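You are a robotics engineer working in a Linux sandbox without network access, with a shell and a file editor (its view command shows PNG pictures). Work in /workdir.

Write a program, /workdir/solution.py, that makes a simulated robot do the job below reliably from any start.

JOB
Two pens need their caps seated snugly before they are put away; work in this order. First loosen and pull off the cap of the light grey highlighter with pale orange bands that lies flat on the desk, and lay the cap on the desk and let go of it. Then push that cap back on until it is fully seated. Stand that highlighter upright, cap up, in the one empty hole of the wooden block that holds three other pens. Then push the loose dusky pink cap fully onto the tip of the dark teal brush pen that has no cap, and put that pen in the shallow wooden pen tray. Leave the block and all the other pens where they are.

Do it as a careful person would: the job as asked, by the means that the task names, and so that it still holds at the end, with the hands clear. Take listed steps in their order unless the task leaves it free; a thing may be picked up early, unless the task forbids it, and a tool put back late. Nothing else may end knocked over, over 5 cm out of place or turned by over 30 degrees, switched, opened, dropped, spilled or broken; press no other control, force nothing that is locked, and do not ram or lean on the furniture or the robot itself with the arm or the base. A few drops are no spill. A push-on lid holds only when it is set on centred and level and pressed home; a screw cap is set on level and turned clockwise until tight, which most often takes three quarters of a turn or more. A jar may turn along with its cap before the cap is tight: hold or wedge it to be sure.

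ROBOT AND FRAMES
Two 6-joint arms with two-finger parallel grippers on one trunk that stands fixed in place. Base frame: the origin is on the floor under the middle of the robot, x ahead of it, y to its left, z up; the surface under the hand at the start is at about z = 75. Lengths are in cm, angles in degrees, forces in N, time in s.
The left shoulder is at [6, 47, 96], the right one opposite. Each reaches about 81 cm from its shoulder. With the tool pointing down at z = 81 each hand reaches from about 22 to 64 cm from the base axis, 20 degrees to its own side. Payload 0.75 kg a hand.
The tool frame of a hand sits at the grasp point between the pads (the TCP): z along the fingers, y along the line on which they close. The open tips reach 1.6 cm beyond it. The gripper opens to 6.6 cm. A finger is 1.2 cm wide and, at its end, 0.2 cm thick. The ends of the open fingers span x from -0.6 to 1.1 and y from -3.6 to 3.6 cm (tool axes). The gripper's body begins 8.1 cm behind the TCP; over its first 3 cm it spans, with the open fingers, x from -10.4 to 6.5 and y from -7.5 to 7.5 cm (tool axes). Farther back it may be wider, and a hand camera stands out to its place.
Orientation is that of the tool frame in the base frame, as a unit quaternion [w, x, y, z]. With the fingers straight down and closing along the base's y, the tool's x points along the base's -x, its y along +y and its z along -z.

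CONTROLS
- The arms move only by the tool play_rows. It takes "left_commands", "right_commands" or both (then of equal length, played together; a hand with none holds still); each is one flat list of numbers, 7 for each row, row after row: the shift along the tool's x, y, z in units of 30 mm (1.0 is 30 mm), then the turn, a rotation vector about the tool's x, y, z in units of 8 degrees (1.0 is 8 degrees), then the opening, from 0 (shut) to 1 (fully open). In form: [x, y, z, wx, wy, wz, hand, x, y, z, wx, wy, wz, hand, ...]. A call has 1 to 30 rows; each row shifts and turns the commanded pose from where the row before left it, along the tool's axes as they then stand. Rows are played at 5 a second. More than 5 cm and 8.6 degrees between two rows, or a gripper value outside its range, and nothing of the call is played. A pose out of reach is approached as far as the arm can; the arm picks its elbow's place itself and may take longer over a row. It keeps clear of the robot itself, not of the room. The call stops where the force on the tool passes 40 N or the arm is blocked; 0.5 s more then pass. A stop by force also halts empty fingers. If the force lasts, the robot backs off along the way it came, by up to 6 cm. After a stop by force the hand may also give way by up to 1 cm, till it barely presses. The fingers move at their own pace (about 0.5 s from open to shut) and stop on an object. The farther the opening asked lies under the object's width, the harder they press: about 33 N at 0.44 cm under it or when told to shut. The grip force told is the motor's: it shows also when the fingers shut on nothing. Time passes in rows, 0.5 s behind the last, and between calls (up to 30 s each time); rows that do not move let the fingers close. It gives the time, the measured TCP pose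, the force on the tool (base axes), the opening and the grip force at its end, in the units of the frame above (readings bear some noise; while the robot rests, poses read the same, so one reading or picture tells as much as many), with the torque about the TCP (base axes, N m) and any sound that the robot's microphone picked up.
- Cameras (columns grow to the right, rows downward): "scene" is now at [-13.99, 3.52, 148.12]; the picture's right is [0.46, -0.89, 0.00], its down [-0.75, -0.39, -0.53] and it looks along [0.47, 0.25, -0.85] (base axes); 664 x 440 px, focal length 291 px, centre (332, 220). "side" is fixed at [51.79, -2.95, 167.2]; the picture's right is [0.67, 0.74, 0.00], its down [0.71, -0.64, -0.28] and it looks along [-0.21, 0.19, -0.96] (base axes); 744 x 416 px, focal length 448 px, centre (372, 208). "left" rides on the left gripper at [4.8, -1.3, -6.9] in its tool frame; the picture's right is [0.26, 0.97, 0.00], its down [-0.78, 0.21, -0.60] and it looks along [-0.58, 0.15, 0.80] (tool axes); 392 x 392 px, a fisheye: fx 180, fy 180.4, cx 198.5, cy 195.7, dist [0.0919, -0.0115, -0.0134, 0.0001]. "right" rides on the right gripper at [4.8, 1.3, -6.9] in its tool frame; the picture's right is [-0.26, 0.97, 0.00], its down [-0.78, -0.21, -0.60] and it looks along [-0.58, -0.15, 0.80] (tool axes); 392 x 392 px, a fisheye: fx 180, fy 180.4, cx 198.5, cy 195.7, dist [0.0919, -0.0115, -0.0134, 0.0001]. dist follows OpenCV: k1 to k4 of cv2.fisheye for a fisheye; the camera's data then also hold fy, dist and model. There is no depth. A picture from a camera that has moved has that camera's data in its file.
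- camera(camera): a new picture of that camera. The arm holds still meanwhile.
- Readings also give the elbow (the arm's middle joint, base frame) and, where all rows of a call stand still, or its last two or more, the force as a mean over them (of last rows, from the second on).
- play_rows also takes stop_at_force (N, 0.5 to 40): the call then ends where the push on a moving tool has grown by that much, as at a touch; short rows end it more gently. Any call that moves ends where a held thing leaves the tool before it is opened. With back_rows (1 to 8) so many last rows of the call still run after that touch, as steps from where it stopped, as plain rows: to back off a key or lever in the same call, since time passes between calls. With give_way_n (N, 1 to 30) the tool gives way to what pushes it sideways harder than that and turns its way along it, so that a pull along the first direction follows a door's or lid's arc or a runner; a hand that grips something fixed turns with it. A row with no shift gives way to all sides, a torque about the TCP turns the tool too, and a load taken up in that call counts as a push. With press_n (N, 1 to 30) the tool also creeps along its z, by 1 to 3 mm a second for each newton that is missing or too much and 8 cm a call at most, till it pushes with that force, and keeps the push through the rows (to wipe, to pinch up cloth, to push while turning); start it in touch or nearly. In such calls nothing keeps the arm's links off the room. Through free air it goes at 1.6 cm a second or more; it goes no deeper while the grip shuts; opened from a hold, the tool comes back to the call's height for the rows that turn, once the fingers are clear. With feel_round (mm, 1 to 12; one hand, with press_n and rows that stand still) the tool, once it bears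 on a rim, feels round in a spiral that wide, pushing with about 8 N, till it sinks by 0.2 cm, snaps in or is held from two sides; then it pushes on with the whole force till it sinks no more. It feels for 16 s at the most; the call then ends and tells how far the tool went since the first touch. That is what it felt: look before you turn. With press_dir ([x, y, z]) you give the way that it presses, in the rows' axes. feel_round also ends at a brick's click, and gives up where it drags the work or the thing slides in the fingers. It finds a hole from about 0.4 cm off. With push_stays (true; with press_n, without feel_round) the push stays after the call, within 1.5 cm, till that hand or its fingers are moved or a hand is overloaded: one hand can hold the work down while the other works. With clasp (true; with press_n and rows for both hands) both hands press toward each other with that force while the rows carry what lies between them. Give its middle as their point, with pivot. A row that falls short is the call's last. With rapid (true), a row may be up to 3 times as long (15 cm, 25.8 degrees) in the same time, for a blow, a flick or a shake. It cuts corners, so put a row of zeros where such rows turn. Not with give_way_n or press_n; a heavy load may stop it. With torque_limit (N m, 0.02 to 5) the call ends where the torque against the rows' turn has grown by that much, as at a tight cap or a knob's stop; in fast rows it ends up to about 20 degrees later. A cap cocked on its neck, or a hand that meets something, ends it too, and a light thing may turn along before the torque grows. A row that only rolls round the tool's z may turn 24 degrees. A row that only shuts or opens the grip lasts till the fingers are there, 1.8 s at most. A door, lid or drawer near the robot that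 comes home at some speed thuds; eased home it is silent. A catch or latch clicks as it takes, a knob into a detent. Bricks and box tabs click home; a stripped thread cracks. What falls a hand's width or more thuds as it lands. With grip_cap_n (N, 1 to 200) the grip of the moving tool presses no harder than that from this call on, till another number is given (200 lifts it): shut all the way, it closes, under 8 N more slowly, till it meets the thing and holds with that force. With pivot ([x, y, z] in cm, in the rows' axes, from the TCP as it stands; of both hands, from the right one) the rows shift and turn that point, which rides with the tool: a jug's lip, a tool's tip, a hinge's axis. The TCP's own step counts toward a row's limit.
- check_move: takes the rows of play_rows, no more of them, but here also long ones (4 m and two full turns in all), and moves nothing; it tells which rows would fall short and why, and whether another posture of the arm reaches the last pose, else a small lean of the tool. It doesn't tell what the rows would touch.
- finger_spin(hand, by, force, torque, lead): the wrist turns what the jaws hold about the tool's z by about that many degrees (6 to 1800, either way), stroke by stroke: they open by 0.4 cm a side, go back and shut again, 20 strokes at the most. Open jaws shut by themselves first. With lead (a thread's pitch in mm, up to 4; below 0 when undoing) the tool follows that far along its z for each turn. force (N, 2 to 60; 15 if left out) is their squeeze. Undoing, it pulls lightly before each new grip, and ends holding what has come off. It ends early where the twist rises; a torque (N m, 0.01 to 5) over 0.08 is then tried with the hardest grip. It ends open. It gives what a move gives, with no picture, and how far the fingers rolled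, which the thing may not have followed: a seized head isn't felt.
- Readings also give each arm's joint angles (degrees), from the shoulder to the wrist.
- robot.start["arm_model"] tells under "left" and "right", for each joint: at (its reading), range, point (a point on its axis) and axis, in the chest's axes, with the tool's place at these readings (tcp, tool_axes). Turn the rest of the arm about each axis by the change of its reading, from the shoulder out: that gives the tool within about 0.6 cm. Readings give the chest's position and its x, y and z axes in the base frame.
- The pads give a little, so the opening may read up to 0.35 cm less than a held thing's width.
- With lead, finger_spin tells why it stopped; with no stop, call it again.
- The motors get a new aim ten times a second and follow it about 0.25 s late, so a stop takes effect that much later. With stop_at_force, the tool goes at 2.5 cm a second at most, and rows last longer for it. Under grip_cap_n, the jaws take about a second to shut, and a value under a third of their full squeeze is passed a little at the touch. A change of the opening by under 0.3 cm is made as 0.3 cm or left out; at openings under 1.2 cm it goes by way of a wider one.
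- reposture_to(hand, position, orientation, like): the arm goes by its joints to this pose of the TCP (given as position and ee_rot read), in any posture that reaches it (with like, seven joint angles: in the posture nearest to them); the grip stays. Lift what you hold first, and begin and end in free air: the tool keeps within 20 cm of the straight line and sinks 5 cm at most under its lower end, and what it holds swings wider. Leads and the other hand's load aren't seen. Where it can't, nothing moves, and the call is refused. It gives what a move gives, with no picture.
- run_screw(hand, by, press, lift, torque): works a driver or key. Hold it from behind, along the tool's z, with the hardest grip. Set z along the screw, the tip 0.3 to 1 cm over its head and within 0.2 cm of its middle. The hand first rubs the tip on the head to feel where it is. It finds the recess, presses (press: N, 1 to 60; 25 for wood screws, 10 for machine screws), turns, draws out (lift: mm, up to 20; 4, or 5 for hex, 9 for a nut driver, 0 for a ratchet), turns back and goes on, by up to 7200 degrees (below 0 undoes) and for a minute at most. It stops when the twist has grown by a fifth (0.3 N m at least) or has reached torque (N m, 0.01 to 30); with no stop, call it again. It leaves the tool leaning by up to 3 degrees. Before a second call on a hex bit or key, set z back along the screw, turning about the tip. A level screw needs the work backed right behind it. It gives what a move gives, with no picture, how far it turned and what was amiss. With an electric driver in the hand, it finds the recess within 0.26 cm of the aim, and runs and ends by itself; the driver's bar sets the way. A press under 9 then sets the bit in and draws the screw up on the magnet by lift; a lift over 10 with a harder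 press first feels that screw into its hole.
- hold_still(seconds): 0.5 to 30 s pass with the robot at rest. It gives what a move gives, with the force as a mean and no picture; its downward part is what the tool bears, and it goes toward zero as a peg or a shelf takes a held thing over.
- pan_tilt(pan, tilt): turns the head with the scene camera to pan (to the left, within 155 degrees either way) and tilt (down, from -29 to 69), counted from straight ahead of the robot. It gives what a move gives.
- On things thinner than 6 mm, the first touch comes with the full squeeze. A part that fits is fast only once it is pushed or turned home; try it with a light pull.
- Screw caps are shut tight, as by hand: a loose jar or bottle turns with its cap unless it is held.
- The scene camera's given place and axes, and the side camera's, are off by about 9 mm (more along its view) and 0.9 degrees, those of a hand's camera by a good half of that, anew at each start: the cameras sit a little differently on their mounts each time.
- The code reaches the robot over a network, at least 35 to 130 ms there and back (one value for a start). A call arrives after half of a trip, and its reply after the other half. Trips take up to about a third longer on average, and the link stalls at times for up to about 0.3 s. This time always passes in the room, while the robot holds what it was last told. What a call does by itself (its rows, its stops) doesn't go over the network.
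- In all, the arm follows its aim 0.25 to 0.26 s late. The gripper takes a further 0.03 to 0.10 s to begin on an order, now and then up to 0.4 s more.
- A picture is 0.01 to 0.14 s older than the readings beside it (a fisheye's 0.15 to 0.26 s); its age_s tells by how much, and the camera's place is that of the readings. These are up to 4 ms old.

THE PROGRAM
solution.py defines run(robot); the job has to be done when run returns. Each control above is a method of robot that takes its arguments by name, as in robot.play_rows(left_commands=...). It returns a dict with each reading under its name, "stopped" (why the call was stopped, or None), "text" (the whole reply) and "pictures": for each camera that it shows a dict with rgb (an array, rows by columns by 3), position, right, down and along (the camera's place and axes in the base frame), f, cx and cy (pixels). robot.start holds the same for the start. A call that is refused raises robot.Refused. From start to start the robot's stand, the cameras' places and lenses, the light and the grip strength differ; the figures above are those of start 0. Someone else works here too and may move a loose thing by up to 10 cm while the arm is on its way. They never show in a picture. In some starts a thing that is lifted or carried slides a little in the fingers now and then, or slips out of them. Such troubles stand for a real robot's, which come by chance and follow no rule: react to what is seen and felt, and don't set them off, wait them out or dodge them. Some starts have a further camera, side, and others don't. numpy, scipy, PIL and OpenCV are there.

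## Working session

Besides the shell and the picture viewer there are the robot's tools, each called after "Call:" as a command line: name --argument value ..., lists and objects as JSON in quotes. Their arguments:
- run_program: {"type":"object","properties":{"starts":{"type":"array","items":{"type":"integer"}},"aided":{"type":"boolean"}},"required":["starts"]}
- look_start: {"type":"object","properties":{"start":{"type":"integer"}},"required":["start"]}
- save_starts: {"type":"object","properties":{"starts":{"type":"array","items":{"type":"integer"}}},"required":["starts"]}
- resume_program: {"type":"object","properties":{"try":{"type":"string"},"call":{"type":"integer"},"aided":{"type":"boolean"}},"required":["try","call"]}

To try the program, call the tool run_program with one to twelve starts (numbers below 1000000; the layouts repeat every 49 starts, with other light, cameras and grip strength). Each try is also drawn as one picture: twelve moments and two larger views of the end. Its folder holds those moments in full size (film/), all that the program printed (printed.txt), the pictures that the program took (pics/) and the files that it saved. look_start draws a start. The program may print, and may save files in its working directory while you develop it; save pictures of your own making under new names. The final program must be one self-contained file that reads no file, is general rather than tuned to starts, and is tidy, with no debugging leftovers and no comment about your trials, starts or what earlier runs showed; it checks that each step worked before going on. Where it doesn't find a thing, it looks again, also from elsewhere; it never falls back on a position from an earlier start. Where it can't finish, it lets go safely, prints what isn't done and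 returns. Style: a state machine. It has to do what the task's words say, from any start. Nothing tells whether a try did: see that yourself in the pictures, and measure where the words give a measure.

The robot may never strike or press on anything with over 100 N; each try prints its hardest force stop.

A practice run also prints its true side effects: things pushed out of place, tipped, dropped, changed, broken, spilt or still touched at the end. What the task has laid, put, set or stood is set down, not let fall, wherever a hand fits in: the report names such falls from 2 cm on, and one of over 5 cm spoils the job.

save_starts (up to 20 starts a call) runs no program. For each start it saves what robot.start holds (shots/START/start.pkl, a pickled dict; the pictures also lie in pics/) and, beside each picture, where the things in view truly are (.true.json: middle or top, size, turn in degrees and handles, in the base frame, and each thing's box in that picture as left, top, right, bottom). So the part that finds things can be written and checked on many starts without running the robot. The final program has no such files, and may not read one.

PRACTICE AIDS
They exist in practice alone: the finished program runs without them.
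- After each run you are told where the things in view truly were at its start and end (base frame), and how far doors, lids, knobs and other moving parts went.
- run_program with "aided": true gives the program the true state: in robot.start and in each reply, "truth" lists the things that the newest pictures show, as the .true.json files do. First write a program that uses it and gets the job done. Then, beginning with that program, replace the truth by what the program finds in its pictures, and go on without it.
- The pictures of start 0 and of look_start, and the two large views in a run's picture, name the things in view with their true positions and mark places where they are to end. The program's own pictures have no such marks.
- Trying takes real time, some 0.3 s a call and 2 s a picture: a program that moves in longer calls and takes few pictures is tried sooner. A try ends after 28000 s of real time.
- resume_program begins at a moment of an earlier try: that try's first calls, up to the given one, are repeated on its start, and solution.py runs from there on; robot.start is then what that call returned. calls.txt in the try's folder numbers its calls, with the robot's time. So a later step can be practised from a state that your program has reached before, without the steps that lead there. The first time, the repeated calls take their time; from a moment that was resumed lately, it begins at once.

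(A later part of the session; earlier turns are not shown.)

```bash
cd /workdir/dev; cat p_find.py p_see.py
```

```text
# ---------------------------------------------------------------- the things and where they are

# Where along a thing it may be pinched, which of its ends is on the camera's side, and how the hand may lean.
Grasp = namedtuple("Grasp", "places facing leans", defaults=[(28, 20, 10)])


class Cap:
    """A loose thing. It lies at a pose on the desk, or has a hold in a hand."""

    def __init__(self, name, pieces, colour, grasp):
        self.name, self.pieces, self.colour, self.grasp = name, pieces, colour, grasp
        self.forms = {False: (Rod(pieces), Rod(pieces, alone=True))}  # by "capped": its shape, and what tells it apart
        self.capped, self.in_doubt = False, False
        self.pose = self.hold = self.first_hold = None
        self.last_place, self.wrong_places = None, []

    @property
    def shape(self):
        return self.forms[self.capped][0]

    @property
    def middle(self):
        return self.pose.point(self.shape.centre)

    def balls(self, pose):
        along = np.linspace(self.shape.back, self.shape.front, 9)
        return np.c_[pose.point(np.outer(along, EX)), np.full(9, self.shape.radius)]

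    def unlikely(self, place):
        """What speaks against the thing's lying at a place, in points of a score."""
        far = 0.0 if self.last_place is None else min(norm((place - self.last_place)[:2]), 30)
        return 0.004 * far + 0.2 * sum(norm(place - wrong) < 3.5 for wrong in self.wrong_places)


class Pen(Cap):
    def __init__(self, name, barrel, tip, cap, colour, grasp):
        super().__init__(name, barrel, colour, grasp)
        self.cap, self.tip, self.tip_length = cap, tip, tip[-1][1]
        self.forms = {capped: (Rod(barrel + front), Rod([p for p in barrel if p[0] > -3] + front, behind=None))
                      for capped, front in ((False, tip), (True, cap.pieces))}

    def with_cap_at(self, gap):
        """What shows of the pen and of its cap while the cap's mouth is so far from the shoulder."""
        if gap > self.tip_length:
            return self.forms[False][0], self.cap.shape
        pieces = self.pieces + [piece for piece in self.tip if piece[1] < gap + 0.3]
        return Rod(pieces, before=None), Rod(self.cap.pieces, behind=WOOD if gap > self.tip[-1][0] else pieces[-1][4])

    def above_hole(self, depth):
        """What shows of the pen while its foot is so deep in a hole."""
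        start = self.shape.back + max(depth, 0)
        pieces = [(max(p[0], start), *p[1:]) for p in self.shape.pieces if p[1] > start + 0.2]
        return Rod(pieces, behind=WOOD if depth < 0 else None)


class Holder:
    """The block or the tray."""

    def __init__(self, name):
        self.name, self.known = name, False
        self.pose = self.shape = None


CELL = 1 / 3
DESK_CELLS = np.moveaxis(np.mgrid[18:70:CELL, -47:47:CELL], 0, -1)


class TopView:
    """The desk as from straight above, at some height over it, with colours as steps from that of the wood."""

    def __init__(self, view, above):
        self.places = np.dstack([DESK_CELLS, np.full(DESK_CELLS.shape[:2], DESK + above)])
        pixels = view.pixels(self.places)
        features, self.clear = view.sample(view.features, pixels), view.sample(view.clear, pixels) > 0.9
        seen = features[self.clear]
        usual = np.median(seen[seen[:, 1] <= np.median(seen[:, 1])], axis=0)
        wooden = self.clear & (np.linalg.norm(features - usual, axis=-1) < 0.3)
        share = ndimage.gaussian_filter(wooden * 1.0, 4 / CELL)[..., None]
        wood = ndimage.gaussian_filter(features * wooden[..., None], (4 / CELL, 4 / CELL, 0))
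        self.steps = features - (wood + 0.02 * usual) / (share + 0.02)

    def streaks(self, colour):
        """The cells that show a narrow thing of a colour."""
        strength = self.steps @ unit(colour)
        ridge = ndimage.gaussian_filter(strength, 0.7) - ndimage.gaussian_filter(strength, 2.5)
        return self.clear & (likeness(self.steps, np.array(colour)) > 0.3) & (ridge > 0.1 * norm(colour))

    def bare(self):
        return self.clear & (np.linalg.norm(ndimage.gaussian_filter(self.steps, (1, 1, 0)), axis=-1) < 0.22)


def search(view, shape, anchor, places, count):
    """The best level poses of a shape that put its anchor point near one of the places: (score, pose)."""
    if not len(places):
        return []
    places = places[::1 + len(places) // 1000]
    turns = np.array([rotation(UP * angle) for angle in rad(np.arange(0, 360, 6.0))])
    origins, turns = (places[:, None] - turns @ anchor).reshape(-1, 3), np.tile(turns, (len(places), 1, 1))
    scores, middles, found = view.score(shape, origins, turns), origins + turns @ shape.centre, []
    for _ in range(count):
        k = scores.argmax()
        found.append(view.climb(shape, Pose(origins[k], turns[k]), (0.8, 0.4, 0, 0, 0, 4), pull=0.003, seeds=200))
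        scores[(np.linalg.norm(middles - middles[k], axis=1) < 3) & (turns[:, :, 0] @ turns[k, :, 0] > 0.9)] = -1
    return found


def best_of(matches):
    return max(matches, key=lambda match: match[0], default=(-np.inf, None))


def inside(points, pose, half):
    """Whether points lie over a rectangle."""
    return (np.abs(pose.local(points)[..., :2]) < half[:2]).all(-1)


class Desk:
    """What is known about the desk."""

    def __init__(self):
        marker_cap = Cap("highlighter's cap", MARKER_CAP, SLATE, Grasp((2.1,), -1))
        brush_cap = Cap("pink cap", BRUSH_CAP, PINK, Grasp((2.8,), -1))
        self.marker = Pen("highlighter", MARKER_BARREL, MARKER_TIP, marker_cap, GREY, Grasp((-3.5, -4.2, -5.0), 1))
        self.brush = Pen("brush pen", BRUSH_BARREL, BRUSH_TIP, brush_cap, TEAL, Grasp((-2.2, -1.6, -3.2), 1))
        self.marker.capped = True
        self.block, self.tray = Holder("block"), Holder("tray")
        self.hole = None  # where along the block its empty hole is
        self.lane = None  # from where to where across the tray its floor is free
        self.bare = None  # the cells where nothing lies

    def things(self):
        return [self.marker, self.marker.cap, self.brush, self.brush.cap]

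    def boxes(self, filled=False):
        """The obstacles, with the block's hole empty or filled: {name: (pose, half size)}."""
        if self.block.pose is None or self.tray.pose is None:
            return {"unseen": (level((50, 0, DESK), 0), np.array([28, 60, 16.0]))}
        block, pens = self.block.pose, HOLES if filled else HOLES[HOLES != self.hole]
        return {"block": (block.shifted(-BLOCK_HALF[2] * UP), BLOCK_HALF),
                "pens": (slid(block, (pens[0] + pens[-1]) / 2).shifted(UP * PENS_ABOVE / 2),
                         np.array([(pens[-1] - pens[0]) / 2 + 0.7, 0.9, PENS_ABOVE / 2])),
                "tray": (self.tray.pose.shifted(-UP * TRAY_RIM / 2), np.r_[TRAY_HALF + 0.5, TRAY_RIM / 2])}

    def find_holders(self, view):
        """Looks for the block and the tray unless they are known, and tells whether both are."""
        if not self.block.known:
            self.find_block(view)
        if not self.tray.known:
            self.find_tray(view)
        return self.block.known and self.tray.known

    def find_block(self, view):
        top = TopView(view, 2 * BLOCK_HALF[2] + 4)
        places, matches = top.places[top.streaks(DARK)], []
        for _, pose in search(view, block_shape(HOLES[0]), np.array([HOLES[-1], 0, 4]), places, 5):
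            matches += [(*view.climb(block_shape(hole), slid(pose, shift), (0.4, 0.5, 0, 0, 0, 6), 0.003, 200), hole)
                        for hole, shift in product(HOLES, (0, -2.6))]
        for _, pose, _ in sorted(matches, key=lambda match: match[0])[-1:]:
            matches += [(*view.climb(block_shape(hole), pose, (1.5, 1.0, 0, 0, 0, 15), 0.001, 4000), hole)
                        for hole in HOLES]
        score, *found = best_of(matches)
        if score > 0.5:
            self.block.pose, self.hole = found
            self.block.shape, self.block.known = block_shape(self.hole), True

    def find_tray(self, view):
        """Finds the tray and, where it is not as it was seen before, the free lane of its floor."""
        top = TopView(view, TRAY_RIM)
        pens = top.places.reshape(-1, 3)[ndimage.gaussian_filter(top.streaks(TEAL) * 1.0, 4 / CELL).argmax()]
        places = top.places[::2, ::2].reshape(-1, 3)
        places = places[np.linalg.norm(places - pens, axis=1) < 9]
        rim = tray_shape(-np.inf, np.inf, 8.0)
        _, pose = best_of(search(view, rim, np.zeros(3), places, 8))
        if pose is None or view.climb(rim, pose, (1.0, 1.0, 1.5, 0, 0, 2), 0.001)[0] < 0.48:
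            return
        self.tray.known = True
        if self.tray.pose and norm(pose.p - self.tray.pose.p) < 3:
            return
        floor = pose.local(top.places[inside(top.places, pose, TRAY_HALF - [4, 1.5]) & ~top.bare()])[:, 1]
        counts, steps = np.histogram(floor, np.arange(-TRAY_HALF[1], TRAY_HALF[1] + 0.1, 0.5))
        taken = np.r_[-TRAY_HALF[1], steps[:-1][counts > 2 / CELL ** 2] + 0.25, TRAY_HALF[1]]
        widest = np.diff(taken).argmax()
        self.lane = taken[widest:widest + 2]
        self.tray.pose, self.tray.shape = pose, tray_shape(*(self.lane + [-1.5, 1.5]), 3.0)

    def with_other_pens(self, places, margin):
        """Whether places are in the block or, within a margin, in the filled part of the tray."""
        across_tray = self.tray.pose.local(places)[..., 1]
        in_lane = (across_tray > self.lane[0] + margin) & (across_tray < self.lane[1] - margin)
        return (inside(places, self.block.pose, BLOCK_HALF)
                | inside(places, self.tray.pose, TRAY_HALF + margin) & ~in_lane)

    def find(self, thing, view, near=None):
        """Looks for a thing, anywhere or only near a place, and notes where it most likely lies."""
        shape, margin = thing.shape, 0.6 if near is None else 3.0
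        top = TopView(view, shape.radius)
        places = top.places[top.streaks(thing.colour)]
        places = places[~self.with_other_pens(places, margin)]
        if near is not None:
            places = places[np.linalg.norm(places - near, axis=1) < 14]
        alone = Rod(shape.pieces, alone=True)
        _, pose = best_of((view.rate(alone, pose) - thing.unlikely(pose.point(shape.centre)), pose)
                          for score, pose in search(view, shape, shape.centre, places, 24)
                          if score > 0.33 and not self.with_other_pens(pose.point(shape.centre), margin))
        thing.pose = pose or thing.pose
        return pose is not None

    def mouth(self):
        return self.block.pose.point(self.hole * EX)

    def marker_at_hole(self):
        """Whether the highlighter was last had over the hole."""
        return self.marker.last_place is not None and norm((self.marker.last_place - self.mouth())[:2]) < 3

    def clearance(self):
        """A function that tells how far points on the desk are from everything else."""
        places = np.dstack([DESK_CELLS, np.full(DESK_CELLS.shape[:2], DESK)])
        free = (self.bare & ~inside(places, self.tray.pose, TRAY_HALF + 0.5)
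                & ~inside(places, self.block.pose, BLOCK_HALF + 3))
        for thing in self.things():
            for ball in thing.balls(thing.pose) if thing.pose else []:
                free &= np.linalg.norm(places - ball[:3], axis=-1) > 1.5
        distance = ndimage.distance_transform_edt(np.pad(free, 1))[1:-1, 1:-1] * CELL
        return lambda points: ndimage.map_coordinates(distance, (points[:, :2] - DESK_CELLS[0, 0]).T / CELL, order=1)


# ---------------------------------------------------------------- seeing

def colour_features(rgb):
    """Logarithmic redness, blueness and brightness: their differences do not depend on the light."""
    r, g, b = np.moveaxis(np.log(np.asarray(rgb, np.float32) + 14), -1, 0)
    return np.stack([1.3 * (r - g), b - g, 0.13 * (r + g + b)], axis=-1)


def likeness(seen, expected):
    """From 0 to 1: whether a step in colour is of the expected kind and about as strong, or stronger."""
    size = (expected ** 2).sum(-1)
    along = (seen * expected).sum(-1) / size
    aside = (seen ** 2).sum(-1) - along ** 2 * size
    strength = np.clip(along, 0, 1)
    return np.maximum(1.15 * strength * (2 - strength) - 0.15, 0) * np.exp(-aside / (0.02 + 0.3 * size * strength))


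class Body:
    """A pose that is to be estimated, in its parent's frame, and how far it may be off (cm and degrees)."""

    def __init__(self, pose, slack=(0,) * 6, parent=None):
        self.prior, self.pose, self.parent = pose, pose, parent
        self.slack = np.maximum(np.r_[slack[:3], rad(slack[3:])], 1e-4)

    def place(self):
        return self.parent.place() * self.pose if self.parent else self.pose

    def line(self):
        return [self] + (self.parent.line() if self.parent else [])

    def offset(self):
        change = self.prior.inverse() * self.pose
        return np.r_[change.p, rotation_vector(change.R)]


class View:
    """One picture, with its lens and the body of its camera."""

    def __init__(self, picture, camera):
        self.camera, self.rgb = camera, picture["rgb"].astype(np.float32)
        self.focal = np.array([picture["f"], picture.get("fy", picture["f"])], np.float32)
        self.centre = np.array([picture["cx"], picture["cy"]], np.float32) - 0.5
        self.fisheye = picture.get("dist") if picture.get("model") == "fisheye" else None
        self.features = colour_features(cv2.GaussianBlur(self.rgb, (0, 0), 0.6))
        rows, columns = self.rgb.shape[:2]
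        self.clear = np.zeros((rows, columns), np.float32)
        self.clear[2:-2, 2:-2] = 1
        if self.fisheye is not None:
            self.clear *= np.hypot(*(np.mgrid[:rows, :columns] - self.centre[::-1, None, None])) < 0.53 * rows

    def project(self, points):
        """Pixels of points in the camera's frame."""
        flat, ahead = points[..., :2], points[..., 2:]
        if self.fisheye is None:
            return flat / np.maximum(ahead, 1e-3) * self.focal + self.centre
        off = np.sqrt((flat ** 2).sum(-1, keepdims=True)) + 1e-6
        angle = np.arctan2(off, ahead)
        square = np.minimum(angle * angle, 1.7)
        k1, k2, k3, k4 = self.fisheye
        bent = angle * (1 + square * (k1 + square * (k2 + square * (k3 + square * k4))))
        return flat * (bent / off) * self.focal + self.centre

    def pixels(self, points):
        return self.project(self.camera.place().local(points))

    @staticmethod
    def sample(image, pixels):
        """Values of an image at pixels that come as an array of three axes."""
        return cv2.remap(image, pixels.astype(np.float32), None, cv2.INTER_LINEAR)

    def hide(self, points):
        """Leaves out what lies behind the hull of some points."""
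        hull = cv2.convexHull(np.round(np.clip(self.pixels(points), -2000, 2000)).astype(np.int32))
        cv2.fillConvexPoly(self.clear, hull, 0)

    def trace(self, shape, places, turns):
        """A shape's edge points at many poses: in its own frame, as pixels, their outward normals, probe depths."""
        camera = self.camera.place()
        places, turns = camera.local(places).astype(np.float32), (camera.R.T @ turns).astype(np.float32)
        own, tangents = shape.edges(-np.einsum("ki,kij->kj", places, turns))
        points = own @ turns.transpose(0, 2, 1) + places[:, None]
        pixels = self.project(points)
        along = self.project(points + 0.05 * tangents @ turns.transpose(0, 2, 1)) - pixels
        along /= np.hypot(along[..., :1], along[..., 1:]) + 1e-6
        depths = shape.depth * self.focal[0] / np.linalg.norm(points, axis=-1)
        return own, pixels, along[..., ::-1] * np.float32([1, -1]), np.maximum(depths, 1.2 * shape.depth / 0.25)

    def agreement(self, shape, places, turns):
        """For many poses, how well each edge point shows, and whether it is in sight."""
        _, pixels, normals, depths = self.trace(shape, places, turns)
        inner, outer = pixels - normals * depths[..., None], pixels + normals * np.maximum(depths, 1.8)[..., None]
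        clear = self.sample(self.clear, inner) * self.sample(self.clear, outer)
        step = self.sample(self.features, inner) - self.sample(self.features, outer)
        return likeness(step, shape.contrast) * clear, clear

    def score(self, shape, places, turns):
        """For many poses, the share of a shape's outline that shows."""
        scores, worth = [], np.maximum(shape.weight, 0)
        for k in range(0, len(places), 1000):
            good, clear = self.agreement(shape, places[k:k + 1000], turns[k:k + 1000])
            scores.append(good @ shape.weight / (0.75 * clear @ worth + 0.25 * worth.sum()))
        return np.concatenate(scores)

    def rate(self, shape, pose):
        return float(self.score(shape, pose.p[None], pose.R[None])[0])

    def climb(self, shape, pose, slack, pull=0.012, seeds=2000):
        """The best match of a shape about a pose that may be off by some slack (cm and degrees): score, pose."""
        chance, slack = np.random.default_rng(0), Body(pose, slack).slack
        pivot = pose.point(shape.centre)

        def placed(offsets):
            turns = pose.R @ Rotation.from_rotvec(offsets[:, 3:]).as_matrix()
            return pivot + offsets[:, :3] @ pose.R.T - turns @ shape.centre, turns

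        def rated(offsets):
            return self.score(shape, *placed(offsets)) - pull * ((offsets / slack) ** 2).sum(1)

        best = np.vstack([np.zeros(6), chance.normal(size=(seeds, 6)) * slack])
        best = best[np.argsort(-rated(best))[:seeds // 80 + 4]]
        stride = np.minimum(slack, [1.5, 0.4, 0.6, 0.05, 0.08, 0.08])
        for size in np.geomspace(1.0, 0.08, 12):
            shape_of = (len(best), 14, 6)
            tried = best[:, None] + chance.normal(size=shape_of) * chance.uniform(size=shape_of) * stride * size
            tried[:, 0] = best
            scores = rated(tried.reshape(-1, 6)).reshape(len(best), -1)
            best, scores = tried[np.arange(len(best)), scores.argmax(1)], scores.max(1)
        places, turns = placed(best[[scores.argmax()]])
        return self.rate(shape, Pose(places[0], turns[0])), Pose(places[0], turns[0])


class Sight:
    """A shape, as it shows in a view."""

    def __init__(self, view, shape, body):
        self.view, self.shape, self.body = view, shape, body
        self.targets = self.normals = self.weights = None

    def outline(self, pose):
        own, *rest = (part[0] for part in self.view.trace(self.shape, pose.p[None], pose.R[None]))
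        return pose.point(own), *rest

    def measure(self, pose, reach):
        """Finds the shape's edges within so many pixels of where they would be at a pose."""
        view, (_, pixels, normals, depths) = self.view, self.outline(pose)
        offsets = np.arange(-reach, reach + 0.1, 0.5)
        line = pixels + normals * offsets[:, None, None]
        span = normals * np.clip(depths, 1.2, 2.5)[:, None]
        step = view.sample(view.features, line - span) - view.sample(view.features, line + span)
        clear = view.sample(view.clear, line - span) * view.sample(view.clear, line + span)
        good = likeness(step, self.shape.contrast) * clear
        best = np.argmax(good * np.exp(-0.5 * (offsets[:, None] / reach) ** 2), axis=0)
        fine = offsets[best, None] + np.arange(-2.0, 2.1, 0.5)
        profile = view.sample(view.rgb, pixels[:, None] + normals[:, None] * fine[..., None])
        fall = (np.diff(profile, axis=1) * (profile[:, -1:] - profile[:, :1])).sum(-1)
        fall = np.maximum(fall - 0.3 * fall.max(axis=1, keepdims=True), 0) + 1e-6
        found = (fall * (fine[:, 1:] - 0.25)).sum(1) / fall.sum(1)
        self.targets, self.normals = pixels + normals * found[:, None], normals
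        self.weights = good[best, np.arange(len(best))] ** 2 * self.shape.weight

    def linearised(self, bodies):
        """How far the outline misses its edges, and how that changes as the bodies move."""
        points, pixels = self.outline(self.body.place())[:2]
        nudged = self.view.pixels(points + 0.01 * np.eye(3)[:, None]) - self.view.pixels(points)
        slope = (nudged * self.normals).sum(-1).T / 0.01
        rows = np.zeros((len(points), len(bodies), 6))
        for sign, line in ((1, self.body.line()), (-1, self.view.camera.line())):
            for link in line:
                place = link.place()
                rows[:, bodies.index(link)] += sign * np.hstack(
                    [slope @ place.R, np.cross(points - place.p, slope) @ place.R])
        return rows.reshape(len(points), -1), ((self.targets - pixels) * self.normals).sum(1), self.weights


def fit(sights):
    """Moves the bodies until the outlines lie on the edges that were found for them."""
    bodies = list(dict.fromkeys(body for sight in sights for body in sight.body.line() + sight.view.camera.line()))
    stiffness = np.concatenate([body.slack for body in bodies]) ** -2.0
    for scales in ((50, 20, 6, 3, 2, 1.5), (2, 1), (1.5, 0.8), (1, 0.7)):
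        for scale in scales:
            J, errors, weights = (np.concatenate(part) for part in zip(*(sight.linearised(bodies) for sight in sights)))
            weights = weights / (1 + (errors / scale) ** 2) ** 2
            offsets = np.concatenate([body.offset() for body in bodies])
            step = np.linalg.solve(J.T @ (J * weights[:, None]) + np.diag(stiffness),
                                   J.T @ (weights * errors) - stiffness * offsets)
            for body, change in zip(bodies, step.reshape(-1, 6)):
                body.pose = body.pose * Pose(change[:3], rotation(change[3:]))
        for sight in sights:
            sight.measure(sight.body.place(), 2.0)
```

```bash
cd /workdir/dev; cat t21.py; echo ------; cat t23.py; echo -----; cat dbg.py; echo ----; cat lib.py
```

```text
from lib import *
import re
from multiprocessing import Pool
def tray_shape(across, spacing=3.0):
    edges = []
    for half, contrast in ((TRAY_HALF + 0.5, PALE), (TRAY_HALF, SHADE)):
        edges += rectangle(np.zeros(3), half, contrast, 0.15)
    o = Outline(edges, spacing)
    keep = (o.points[:, 1] > across[0]) & (o.points[:, 1] < across[1])
    for n in 'points tangents contrast depth weight'.split(): setattr(o, n, getattr(o, n)[keep])
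    o.centre = o.points.mean(0)
    return o
def cases():
    for d in sorted(glob.glob('/workdir/runs/0[23]*')):
        if not os.path.exists(d + '/log.txt'): continue
        tray = None; k = 0; w = 0.9
        L = open(d + '/log.txt').read().split('\n')
        for i, l in enumerate(L):
            m = re.match(r"  tray \(array\(\[\s*([-\d.]+)\s*,\s*([-\d.]+)\s*\]\), '\[\s*([-\d.]+)\s+([-\d.]+)\s+([-\d.]+)\s*\] hd ([-\d.]+)", l)
            if m: tray = [float(x) for x in m.groups()]
            m = re.match(r"   SEE (\d+) put_in_tray l tray", l)
            if m and tray:
                w = [float(x.split()[2]) for x in L[i:i + 5] if x.startswith('      l w')]
                if w: yield os.path.basename(d), int(m.group(1)), tray, w[0], k
                k += 1
def one(c):
    run, n, t, w, k = c
    p = picof(run, n); p0 = filepic(f'/workdir/runs/{run}/pics/000_left')
    st = start(0); m = tool(st, 'left').inverse() * campose(st['pictures']['left'])
    v = View(p, Body(campose(p))); hand = campose(p) * m.inverse()
    for sign in (1, -1): v.hide(hand.point((FINGER_HULL + EY * w / 2) * [1, sign, 1]))
    pose = level(t[2:5], t[5]); lane = np.array(t[:2])
    new = tray_shape(lane + [-1.5, 1.5]); mark = np.array([0, np.sign(lane.mean()) * 9, 0])
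    ref = best_of(v.climb(new, pose.shifted(pose.R[:, 1] * y), (1, 1, 1, 2, 2, 3), pull=0.002, seeds=3000) for y in (-3, -1.5, 0, 1.5, 3))
    out = []
    rng = np.random.default_rng(1)
    for shape, seeds in ((TRAY_SHAPE, 2000), (new, 2000), (new, 6000)):
        res = []
        for dx, dy in ((0, 0), (1.5, 2.5), (-1.5, -2.5), (1.5, -2.5), (-1.5, 2.5)):
            pr = Pose(ref[1].point([dx, dy, 0.5 * np.sign(dx)]), pose.R)
            sc, got = v.climb(shape, pr, HOLDER_FAR, seeds=seeds)
            res.append((sc, norm(ref[1].local(got.point(mark))[:2] - mark[:2])))
        out.append(np.array(res))
    im = overlay(v, [(new, ref[1])], Z=1, text=f'{run} {n} {ref[0]:.2f}')
    return c, ref[0], pose.local(ref[1].point(mark)) - mark, out, im
if __name__ == '__main__':
    C = [c for c in cases() if c[4] in (0, 3)]
    R = Pool(4).map(one, C)
    for c, s, off, out, im in R:
        print(c[0], c[1], c[4], round(s, 2), off, '|', *(f"{o[:,0].min():.2f} {(o[:,1] > 0.8).sum()} |" for o in out))
    mont([r[4] for r in R if r[0][4] == 0][:20], '/workdir/m.png', 5, 1.0)
------
from lib import *
from t21 import cases
from multiprocessing import Pool
def one(c):
    run, n, t, w, k = c
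    p = picof(run, n)
    st = start(0); m = tool(st, 'left').inverse() * campose(st['pictures']['left'])
    v = View(p, Body(campose(p))); hand = campose(p) * m.inverse()
    for sign in (1, -1): v.hide(hand.point((FINGER_HULL + EY * w / 2) * [1, sign, 1]))
    pose = level(t[2:5], t[5]); lane = np.array(t[:2])
    new = tray_shape(*(lane + [-1.5, 1.5]), 3.0); mark = np.array([0, np.sign(lane.mean()) * 9, 0])
    ref = best_of(v.climb(new, pose.shifted(pose.R[:, 1] * y), (1, 1, 1, 2, 2, 3), pull=0.002, seeds=3000) for y in (-3, -1.5, 0, 1.5, 3))
    res = []; t0 = time.process_time()
    for dx, dy in ((3, 0), (2, 3), (-2, -3), (2, -3), (-2, 3)):
        pr = Pose(ref[1].point([dx, dy, 0.5 * np.sign(dx)]), pose.R)
        sc, got = best_of(v.climb(new, pr.shifted(by * pr.R[:, 1]), TRAY_FAR) for by in SWEEP)
        res.append((sc, *np.abs(ref[1].local(got.point(mark)) - mark)))
    return c, ref[0], np.array(res), (time.process_time() - t0) / 5
if __name__ == '__main__':
    for c, s, o, t in Pool(4).map(one, [c for c in cases() if c[4] in (0, 3)]):
        print(c[0], c[1], c[4], round(s, 2), f'min {o[:,0].min():.2f} worst xyz', o[:, 1:].max(0), round(t, 1))
-----


import pickle, time, traceback, functools, os
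np.set_printoptions(precision=2, suppress=True, linewidth=200)
LOG = open('log.txt', 'w')
def say(*a):
    print(*a, file=LOG, flush=True)
class Spy:
    def __init__(s, robot):
        s.r = robot; s.start = robot.start; s.Refused = robot.Refused; s.log = []; s.n = 0; s.last = robot.start; s.truth = {}
        s.upd(robot.start)
    def upd(s, rep):
        for t in rep.get('truth', []): s.truth[t['name']] = dict(t, call=s.n)
    def __getattr__(s, name):
        def call(**kw):
            rep = getattr(s.r, name)(**kw); s.n += 1
            if 'time' in rep: s.last = rep
            s.upd(rep)
            if rep.get('stopped') or 'heard' in rep.get('text', ''):
                say('  !!', s.n, name, rep.get('stopped'), [l for l in rep['text'].split('\n') if 'heard' in l])
            for l in rep.get('text', '').split('\n'):
                if 'out of reach' in l: say('  !! SHORT', s.n, l.replace('out of reach, approached as far as the arm can', '')[:230])
            return rep
        return call
SPY = None
TRUE = {'highlighter': 'apricot highlighter', "highlighter's cap": 'apricot highlighter cap', 'pink cap': 'rose pen cap', 'brush pen': 'rose brush pen'}
def tru(thing):
    t = SPY.truth.get(TRUE[thing.name])
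    return '' if not t or t['call'] < SPY.n - 2 else f"true {t['centre']} y{t['yaw']} t{t['tilt']}"
def fp(p): return f"{p.p} hd {np.degrees(np.arctan2(p.R[1,0],p.R[0,0])):.1f} el {np.degrees(np.arcsin(np.clip(p.R[2,0],-1,1))):.1f}"
def fhold(h):
    c = h.local(PINCH); return f"hold at {c[0]:.2f} y {c[1]:.2f} deep {c[2]:.2f} lean {np.degrees(np.arcsin(abs(h.R[2,0]))):.1f} yaw {np.degrees(np.arcsin(h.R[1,0])):.1f}"
def draw(view, sights, Z=2):
    im = cv2.resize(np.ascontiguousarray(view.rgb[..., ::-1].astype(np.uint8)), None, fx=Z, fy=Z, interpolation=cv2.INTER_CUBIC)
    for S in sights:
        if S.view is not view: continue
        px = S.outline(S.body.place())[1]
        for p, g in zip(px, np.sqrt(S.weights / S.shape.weight)):
            a = tuple(np.round(((p + .5) * Z - .5) * 16).clip(-1e5, 1e5).astype(int).tolist())
            cv2.circle(im, a, 18, (0, int(255 * min(1, 2 * g)), int(255 * min(1, 2 - 2 * g))), -1, cv2.LINE_AA, 4)
    return im
def dump(look, tag=''):
    os.makedirs('looks', exist_ok=True)
    for arm, v in look.views.items():
        im = draw(v, look.sights); cv2.putText(im, f'{SPY.n} {arm.side} {tag}', (4, 20), 0, .7, (255, 255, 255), 2)
        cv2.imwrite(f'look_{SPY.n:03d}_{arm.side[0]}.jpg', im, [1, 88])
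def wrap(cls, name, after=None, before=None):
    f = getattr(cls, name)
    @functools.wraps(f)
    def g(self, *a, **k):
        if before: before(self, *a, **k)
        r = f(self, *a, **k)
        if after: after(self, r, *a, **k)
        return r
    setattr(cls, name, g)
def _keep(look, r):
    dump(look)
    say(f'   look {SPY.n}', [round(S.view.rate(S.shape, S.body.place()), 2) for S in look.sights])
    for arm in look.hands:
        say(f'      {arm.side[0]} w {arm.width} bias', arm.bias.p, np.degrees(rotation_vector(arm.bias.R)), *((fhold(arm.load.hold), tru(arm.load)) if arm.load else ()))
wrap(Look, 'keep', _keep)
_see = Look.see
LAST = [0]; STATE_ = ['']
wrap(View, 'climb', lambda s, r, *a, **k: LAST.__setitem__(0, r[0]))
_match = Hands.match
def match(view, thing):
    r = _match(view, thing); say(f'   SEE {SPY.n} {STATE_[0]} - {thing.name.replace(" ", "_")} match {SURE} {r[0]:.2f}'); return r
Hands.match = staticmethod(match)
def see(self, arm, shape, body, slack, least=0.0, name=None):
    try:
        r = _see(self, arm, shape, body, slack, least, name); say(f'   SEE {SPY.n} {STATE_[0]} {arm.side[0]} {(name or "-").replace(" ", "_")} {"held" if body is self.loads.get(arm) else "seen"} {least} {LAST[0]:.2f}'); return r
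    except Trouble:
        S = Sight(self.views[arm], shape, body); sc = S.view.climb(shape, body.place(), slack)[0]; S.measure(body.place(), 2); self.sights.append(S); dump(self, 'FAIL'); say('   see failed', SPY.n, arm.side, name, round(sc, 2)); raise
Look.see = see
wrap(Rig, 'move', lambda s, r, goals, *a, **k: say(f'   move {SPY.n}', *(f"{arm.side[0]} err {arm.hand.point(PINCH) - g.point(PINCH)} {arm.hand.gap(g)[1]:.1f}deg at {arm.hand.point(PINCH)}" for arm, g in goals.items())))
wrap(Rig, 'travel', lambda s, r, arm, g, *o: say(f'   travel {SPY.n} {arm.side[0]} to', g.point(PINCH), 'err', arm.hand.point(PINCH) - g.point(PINCH), 'margin', round(arm.chain.margin(arm.q)), np.degrees(arm.q).round()))
wrap(Hands, 'recognise', lambda s, r, arm, t: say('  recognised', t.name, t.capped, fp(slid(t.pose, t.shape.centre[0])), tru(t)))
wrap(Hands, 'pinch', None, lambda s, t, pick: say('  pinch', t.name, pick.arm.side, round(pick.ease, 1), fhold(pick.hold), 'roll', pick.roll))
wrap(Hands, 'free_place', lambda s, r, *a, **k: say('  place', fp(r)))
wrap(Desk, 'find', lambda s, r, t, v, near=None: say('  find', t.name, r, r and fp(slid(t.pose, t.shape.centre[0])), r and round(v.rate(t.shape, t.pose), 2), tru(t)))
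wrap(Desk, 'find_block', lambda s, r, v: say('  block', s.block.known and (fp(s.block.pose), s.hole, round(v.rate(s.block.shape, s.block.pose), 2))))
wrap(Desk, 'find_tray', lambda s, r, v: say('  tray', s.tray.known and (s.lane, fp(s.tray.pose), round(v.rate(s.tray.shape, s.tray.pose), 2))))
wrap(Capping, 'plan', lambda s, r: say('  meeting', fp(r[0]), 'ups', r[0].R[:, 2], r[1].R[:, 2]))
def _obs(s, r, *a, **k):
    T = [SPY.truth.get(TRUE[t.name]) for t in (s.pen, s.cap)]
    say('  MISFIT', np.array(r), 'true gap', T[0] and T[1] and round(norm(np.subtract(T[0]['centre'], T[1]['centre'])) + s.pen.forms[False][0].centre[0] - s.cap.shape.centre[0], 2))
wrap(Capping, 'observe', _obs)
wrap(Standing, 'plan', lambda s, r, *a, **k: say('  behind', s.behind))
def _hole(s, look, arms, slack):
    say('  HOLE', s.desk.mouth(), s.arm.load and np.array(s.misfit()), tru(s.pen))
    if len(arms) == 1:
        home = s.pen_at(-HOLE_DEPTH); shows, pose = look.views[s.watcher].climb(s.pen.above_hole(HOLE_DEPTH), home, (0.3, 0.2, 0.2, 0, 2, 2))
        say('  stands', SPY.n, 'held' if s.arm.load else 'free', round(shows, 2), home.local(pose.p))
wrap(Standing, 'observe', _hole)
wrap(Laying, 'plan', lambda s, r: say('  lane', fp(r), np.array(s.leeway(r))))
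wrap(Laying, 'check', lambda s, r: say('  inside', r, np.array(s.leeway(s.tray.inverse() * s.pen.pose)), tru(s.pen)))
wrap(Laying, 'observe', lambda s, look, far: say('  TRAY', SPY.n, far, fp(s.tray), round(look.sights[0].view.rate(s.desk.tray.shape, s.tray), 2)))
wrap(Hands, 'lower', lambda s, r, arm, pose: say('  rests', arm.load.name, round(r, 2)))
REC = []
_play = Rig.play
def play(self, aims):
    before = {a: (a.q.copy(), a.aim.copy(), a.band(a.q)) for a in aims}
    try: _play(self, aims)
    finally:
        for a, p in aims.items(): REC.append(dict(n=SPY.n, side=a.side, q0=before[a][0], aim0=before[a][1], band=before[a][2], aims=np.array(p), q1=a.q.copy(), load=a.load and a.load.name, path=PATHS.get(a), t=SPY.last['time']))
        PATHS.clear()
Rig.play = play
PATHS = {}
wrap(Rig, 'follow', None, lambda s, paths, free=True: PATHS.update({a: (np.array(p), free) for a, p in paths.items()}))
def snapshot(job):
    robot = job.robot; job.robot = job.rig.robot = None
    try: pickle.dump(job.__dict__, open(f'state_{SPY.n:03d}.pkl', 'wb'))
    except Exception as e: say('no snapshot', e)
    job.robot = job.rig.robot = robot
for _n in list(Job.STEPS) + ['prepare', 'survey', 'clear', 'examine', 'recover', 'give_up']:
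    wrap(Job, _n, None, (lambda n: lambda s: STATE_.__setitem__(0, n) or say(f'== {n} call {SPY.n} t {SPY.last["time"]} cpu {time.process_time():.0f}'))(_n))
_init = Trouble.__init__
def _trouble(self, *a):
    _init(self, *a); say('  TROUBLE', SPY.n, *a)
Trouble.__init__ = _trouble
def run(robot):
    global SPY
    SPY = Spy(robot); job = Job(SPY); job.TRIES = int(DEV_TRIES)
    try: job.run()
    except Exception: say(traceback.format_exc()); print(traceback.format_exc()[-600:])
    pickle.dump(REC, open('rec.pkl', 'wb'))
    say('END', SPY.n, SPY.last['time'], job.todo)
----
import sys, os, pickle, json, glob, time
for f in os.environ.get('PARTS', 'p_geom p_arm p_see p_shape p_find p_work p_cap p_put p_job').split():
    exec(compile(open(f'/workdir/dev/{f}.py').read(), f + '.py', 'exec'))
np.set_printoptions(precision=2, suppress=True, linewidth=200)
from mont import mont
def tool(rep, side):
    w, x, y, z = rep[side + '_ee_rot']; return Pose(rep[side + '_position'], Rotation.from_quat([x, y, z, w]).as_matrix())
def campose(p):
    return Pose(p['position'], Rotation.from_matrix(np.array([p['right'], p['down'], p['along']]).T).as_matrix())
def shots(folder):
    """(n, side, picture, last readings, truth)"""
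    st, log = pickle.load(open(f'/workdir/runs/{folder}/log.pkl', 'rb'))
    last = st; out = [(0, c, p, st, {t['name']: t for t in st.get('truth', [])}) for c, p in st['pictures'].items()]
    for n, name, kw, rep in log:
        if 'left_position' in rep: last = rep
        for c, p in rep.get('pictures', {}).items(): out.append((n, c, p, last, {t['name']: t for t in rep.get('truth', [])}))
    return out
def start(s): return pickle.load(open(f'/workdir/shots/{s}/start.pkl', 'rb'))
def overlay(view, items, Z=3, reach=2.5, crop=None, text=''):
    im = cv2.resize(np.ascontiguousarray(view.rgb[..., ::-1].astype(np.uint8)), None, fx=Z, fy=Z, interpolation=cv2.INTER_CUBIC)
    cs, _ = cv2.findContours(cv2.resize((view.clear > .5).astype(np.uint8), None, fx=Z, fy=Z, interpolation=cv2.INTER_NEAREST), cv2.RETR_LIST, cv2.CHAIN_APPROX_NONE)
    cv2.drawContours(im, cs, -1, (200, 120, 0), 1)
    allp = []
    for shape, pose in items:
        S = Sight(view, shape, Body(pose)); S.measure(pose, reach); px = S.outline(pose)[1]; allp.append(px)
        for p, t, g in zip(px, S.targets, np.sqrt(S.weights / shape.weight)):
            a = tuple(np.round(((p + .5) * Z - .5) * 16).clip(-1e5, 1e5).astype(int).tolist()); b = tuple(np.round(((t + .5) * Z - .5) * 16).clip(-1e5, 1e5).astype(int).tolist())
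            if g > .25: cv2.line(im, a, b, (255, 0, 255), 1, cv2.LINE_AA, 4)
            cv2.circle(im, a, 20, (0, int(255 * min(1, 2 * g)), int(255 * min(1, 2 - 2 * g))), -1, cv2.LINE_AA, 4)
    if crop:
        allp = np.vstack(allp); c = (np.clip(allp, 0, np.array(view.rgb.shape[1::-1])).max(0) + np.clip(allp, 0, np.array(view.rgb.shape[1::-1])).min(0)) / 2 * Z
        im = cv2.getRectSubPix(im, (int(crop[0] * Z), int(crop[1] * Z)), (float(round(c[0])) + .5, float(round(c[1])) + .5))
    cv2.putText(im, text, (4, 14), 0, .45, (0, 0, 0), 3); cv2.putText(im, text, (4, 14), 0, .45, (255, 255, 255), 1)
    return im
def filepic(path):
    p = json.load(open(path + '.json')); p['rgb'] = np.ascontiguousarray(cv2.imread(path + '.png')[..., ::-1]); return p
I0 = Pose([0, 0, 0], np.eye(3))
_cal = {}
def mount(s, side):
    if (s, side) not in _cal:
        st = start(s) if isinstance(s, int) else pickle.load(open(f'/workdir/runs/{s}/log.pkl', 'rb'))[0]
        p = st['pictures'][side]; m = tool(st, side).inverse() * campose(p)
        v = View(p, Body(m)); b = Body(I0, [.5, .5, .5, .3, .3, .3]); S = Sight(v, fingertips(st[side + '_gripper_width']), b)
        S.measure(v.climb(S.shape, I0, [.5, .5, .5, .3, .3, .3])[1], 2.5); fit([S]); _cal[s, side] = b.pose.inverse() * m
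    return _cal[s, side]
def rectify(view, pose, x0, x1, S=60, half=1.0):
    e = pose.local(view.camera.place().p); t = unit(np.cross(EX, e))
    xs = np.arange(x0, x1, 1 / S); ys = np.arange(-half, half, 1 / S)
    P = pose.point(xs[None, :, None] * EX + ys[:, None, None] * t)
    im = cv2.remap(np.ascontiguousarray(view.rgb[..., ::-1].astype(np.uint8)), view.pixels(P).astype(np.float32), None, cv2.INTER_CUBIC)
    return im
def drawprof(im, rod, x0, S=60, half=1.0):
    im = im.copy()
    for a, b, r0, r1, c in rod.pieces:
        for sg in (1, -1): cv2.line(im, (int((a - x0) * S), int((half + sg * r0) * S)), (int((b - x0) * S), int((half + sg * r1) * S)), (0, 255, 0), 1)
        cv2.line(im, (int((a - x0) * S), int((half + r0) * S)), (int((a - x0) * S), int((half + r0) * S) + 8), (0, 255, 0), 1)
    for k in range(int(np.ceil(x0)), int(x0 + im.shape[1] / S) + 1):
        cv2.line(im, (int((k - x0) * S), 0), (int((k - x0) * S), 8), (0, 0, 0), 1); cv2.putText(im, str(k), (int((k - x0) * S) + 2, 14), 0, .4, (0, 0, 0), 1)
    return im
def tagged(folder):
    st, log = pickle.load(open(f'/workdir/runs/{folder}/log.pkl', 'rb')); last = st; out = {}
    for n, name, kw, rep in log:
        if 'left_position' in rep: last = rep
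        if name == 'camera': out[kw.get('tag', n), kw['camera']] = (rep['pictures'][kw['camera']], last)
    return out

def handview(s, p, last, c, slack=(1,1,.6,3,3,3)):
    hand = Body(tool(last, c), slack); v = View(p, Body(mount(s, c), parent=hand)); w = last[c + '_gripper_width']
    for sign in (1, -1):
        H = (FINGER_HULL + [0, w / 2, 0]) * [1, sign, 1]; v.hide(hand.pose.point(H))
    return v, hand
def picof(run, n):
    calls = [int(l.split()[0]) for l in open(f'/workdir/runs/{run}/calls.txt') if l.split()[-1] == 'camera']
    fs = sorted((f for f in glob.glob(f'/workdir/runs/{run}/pics/*.png') if not os.path.basename(f).startswith('000')), key=lambda f: int(os.path.basename(f).split('_')[0]))
    return filepic(fs[calls.index(n)][:-4])
```

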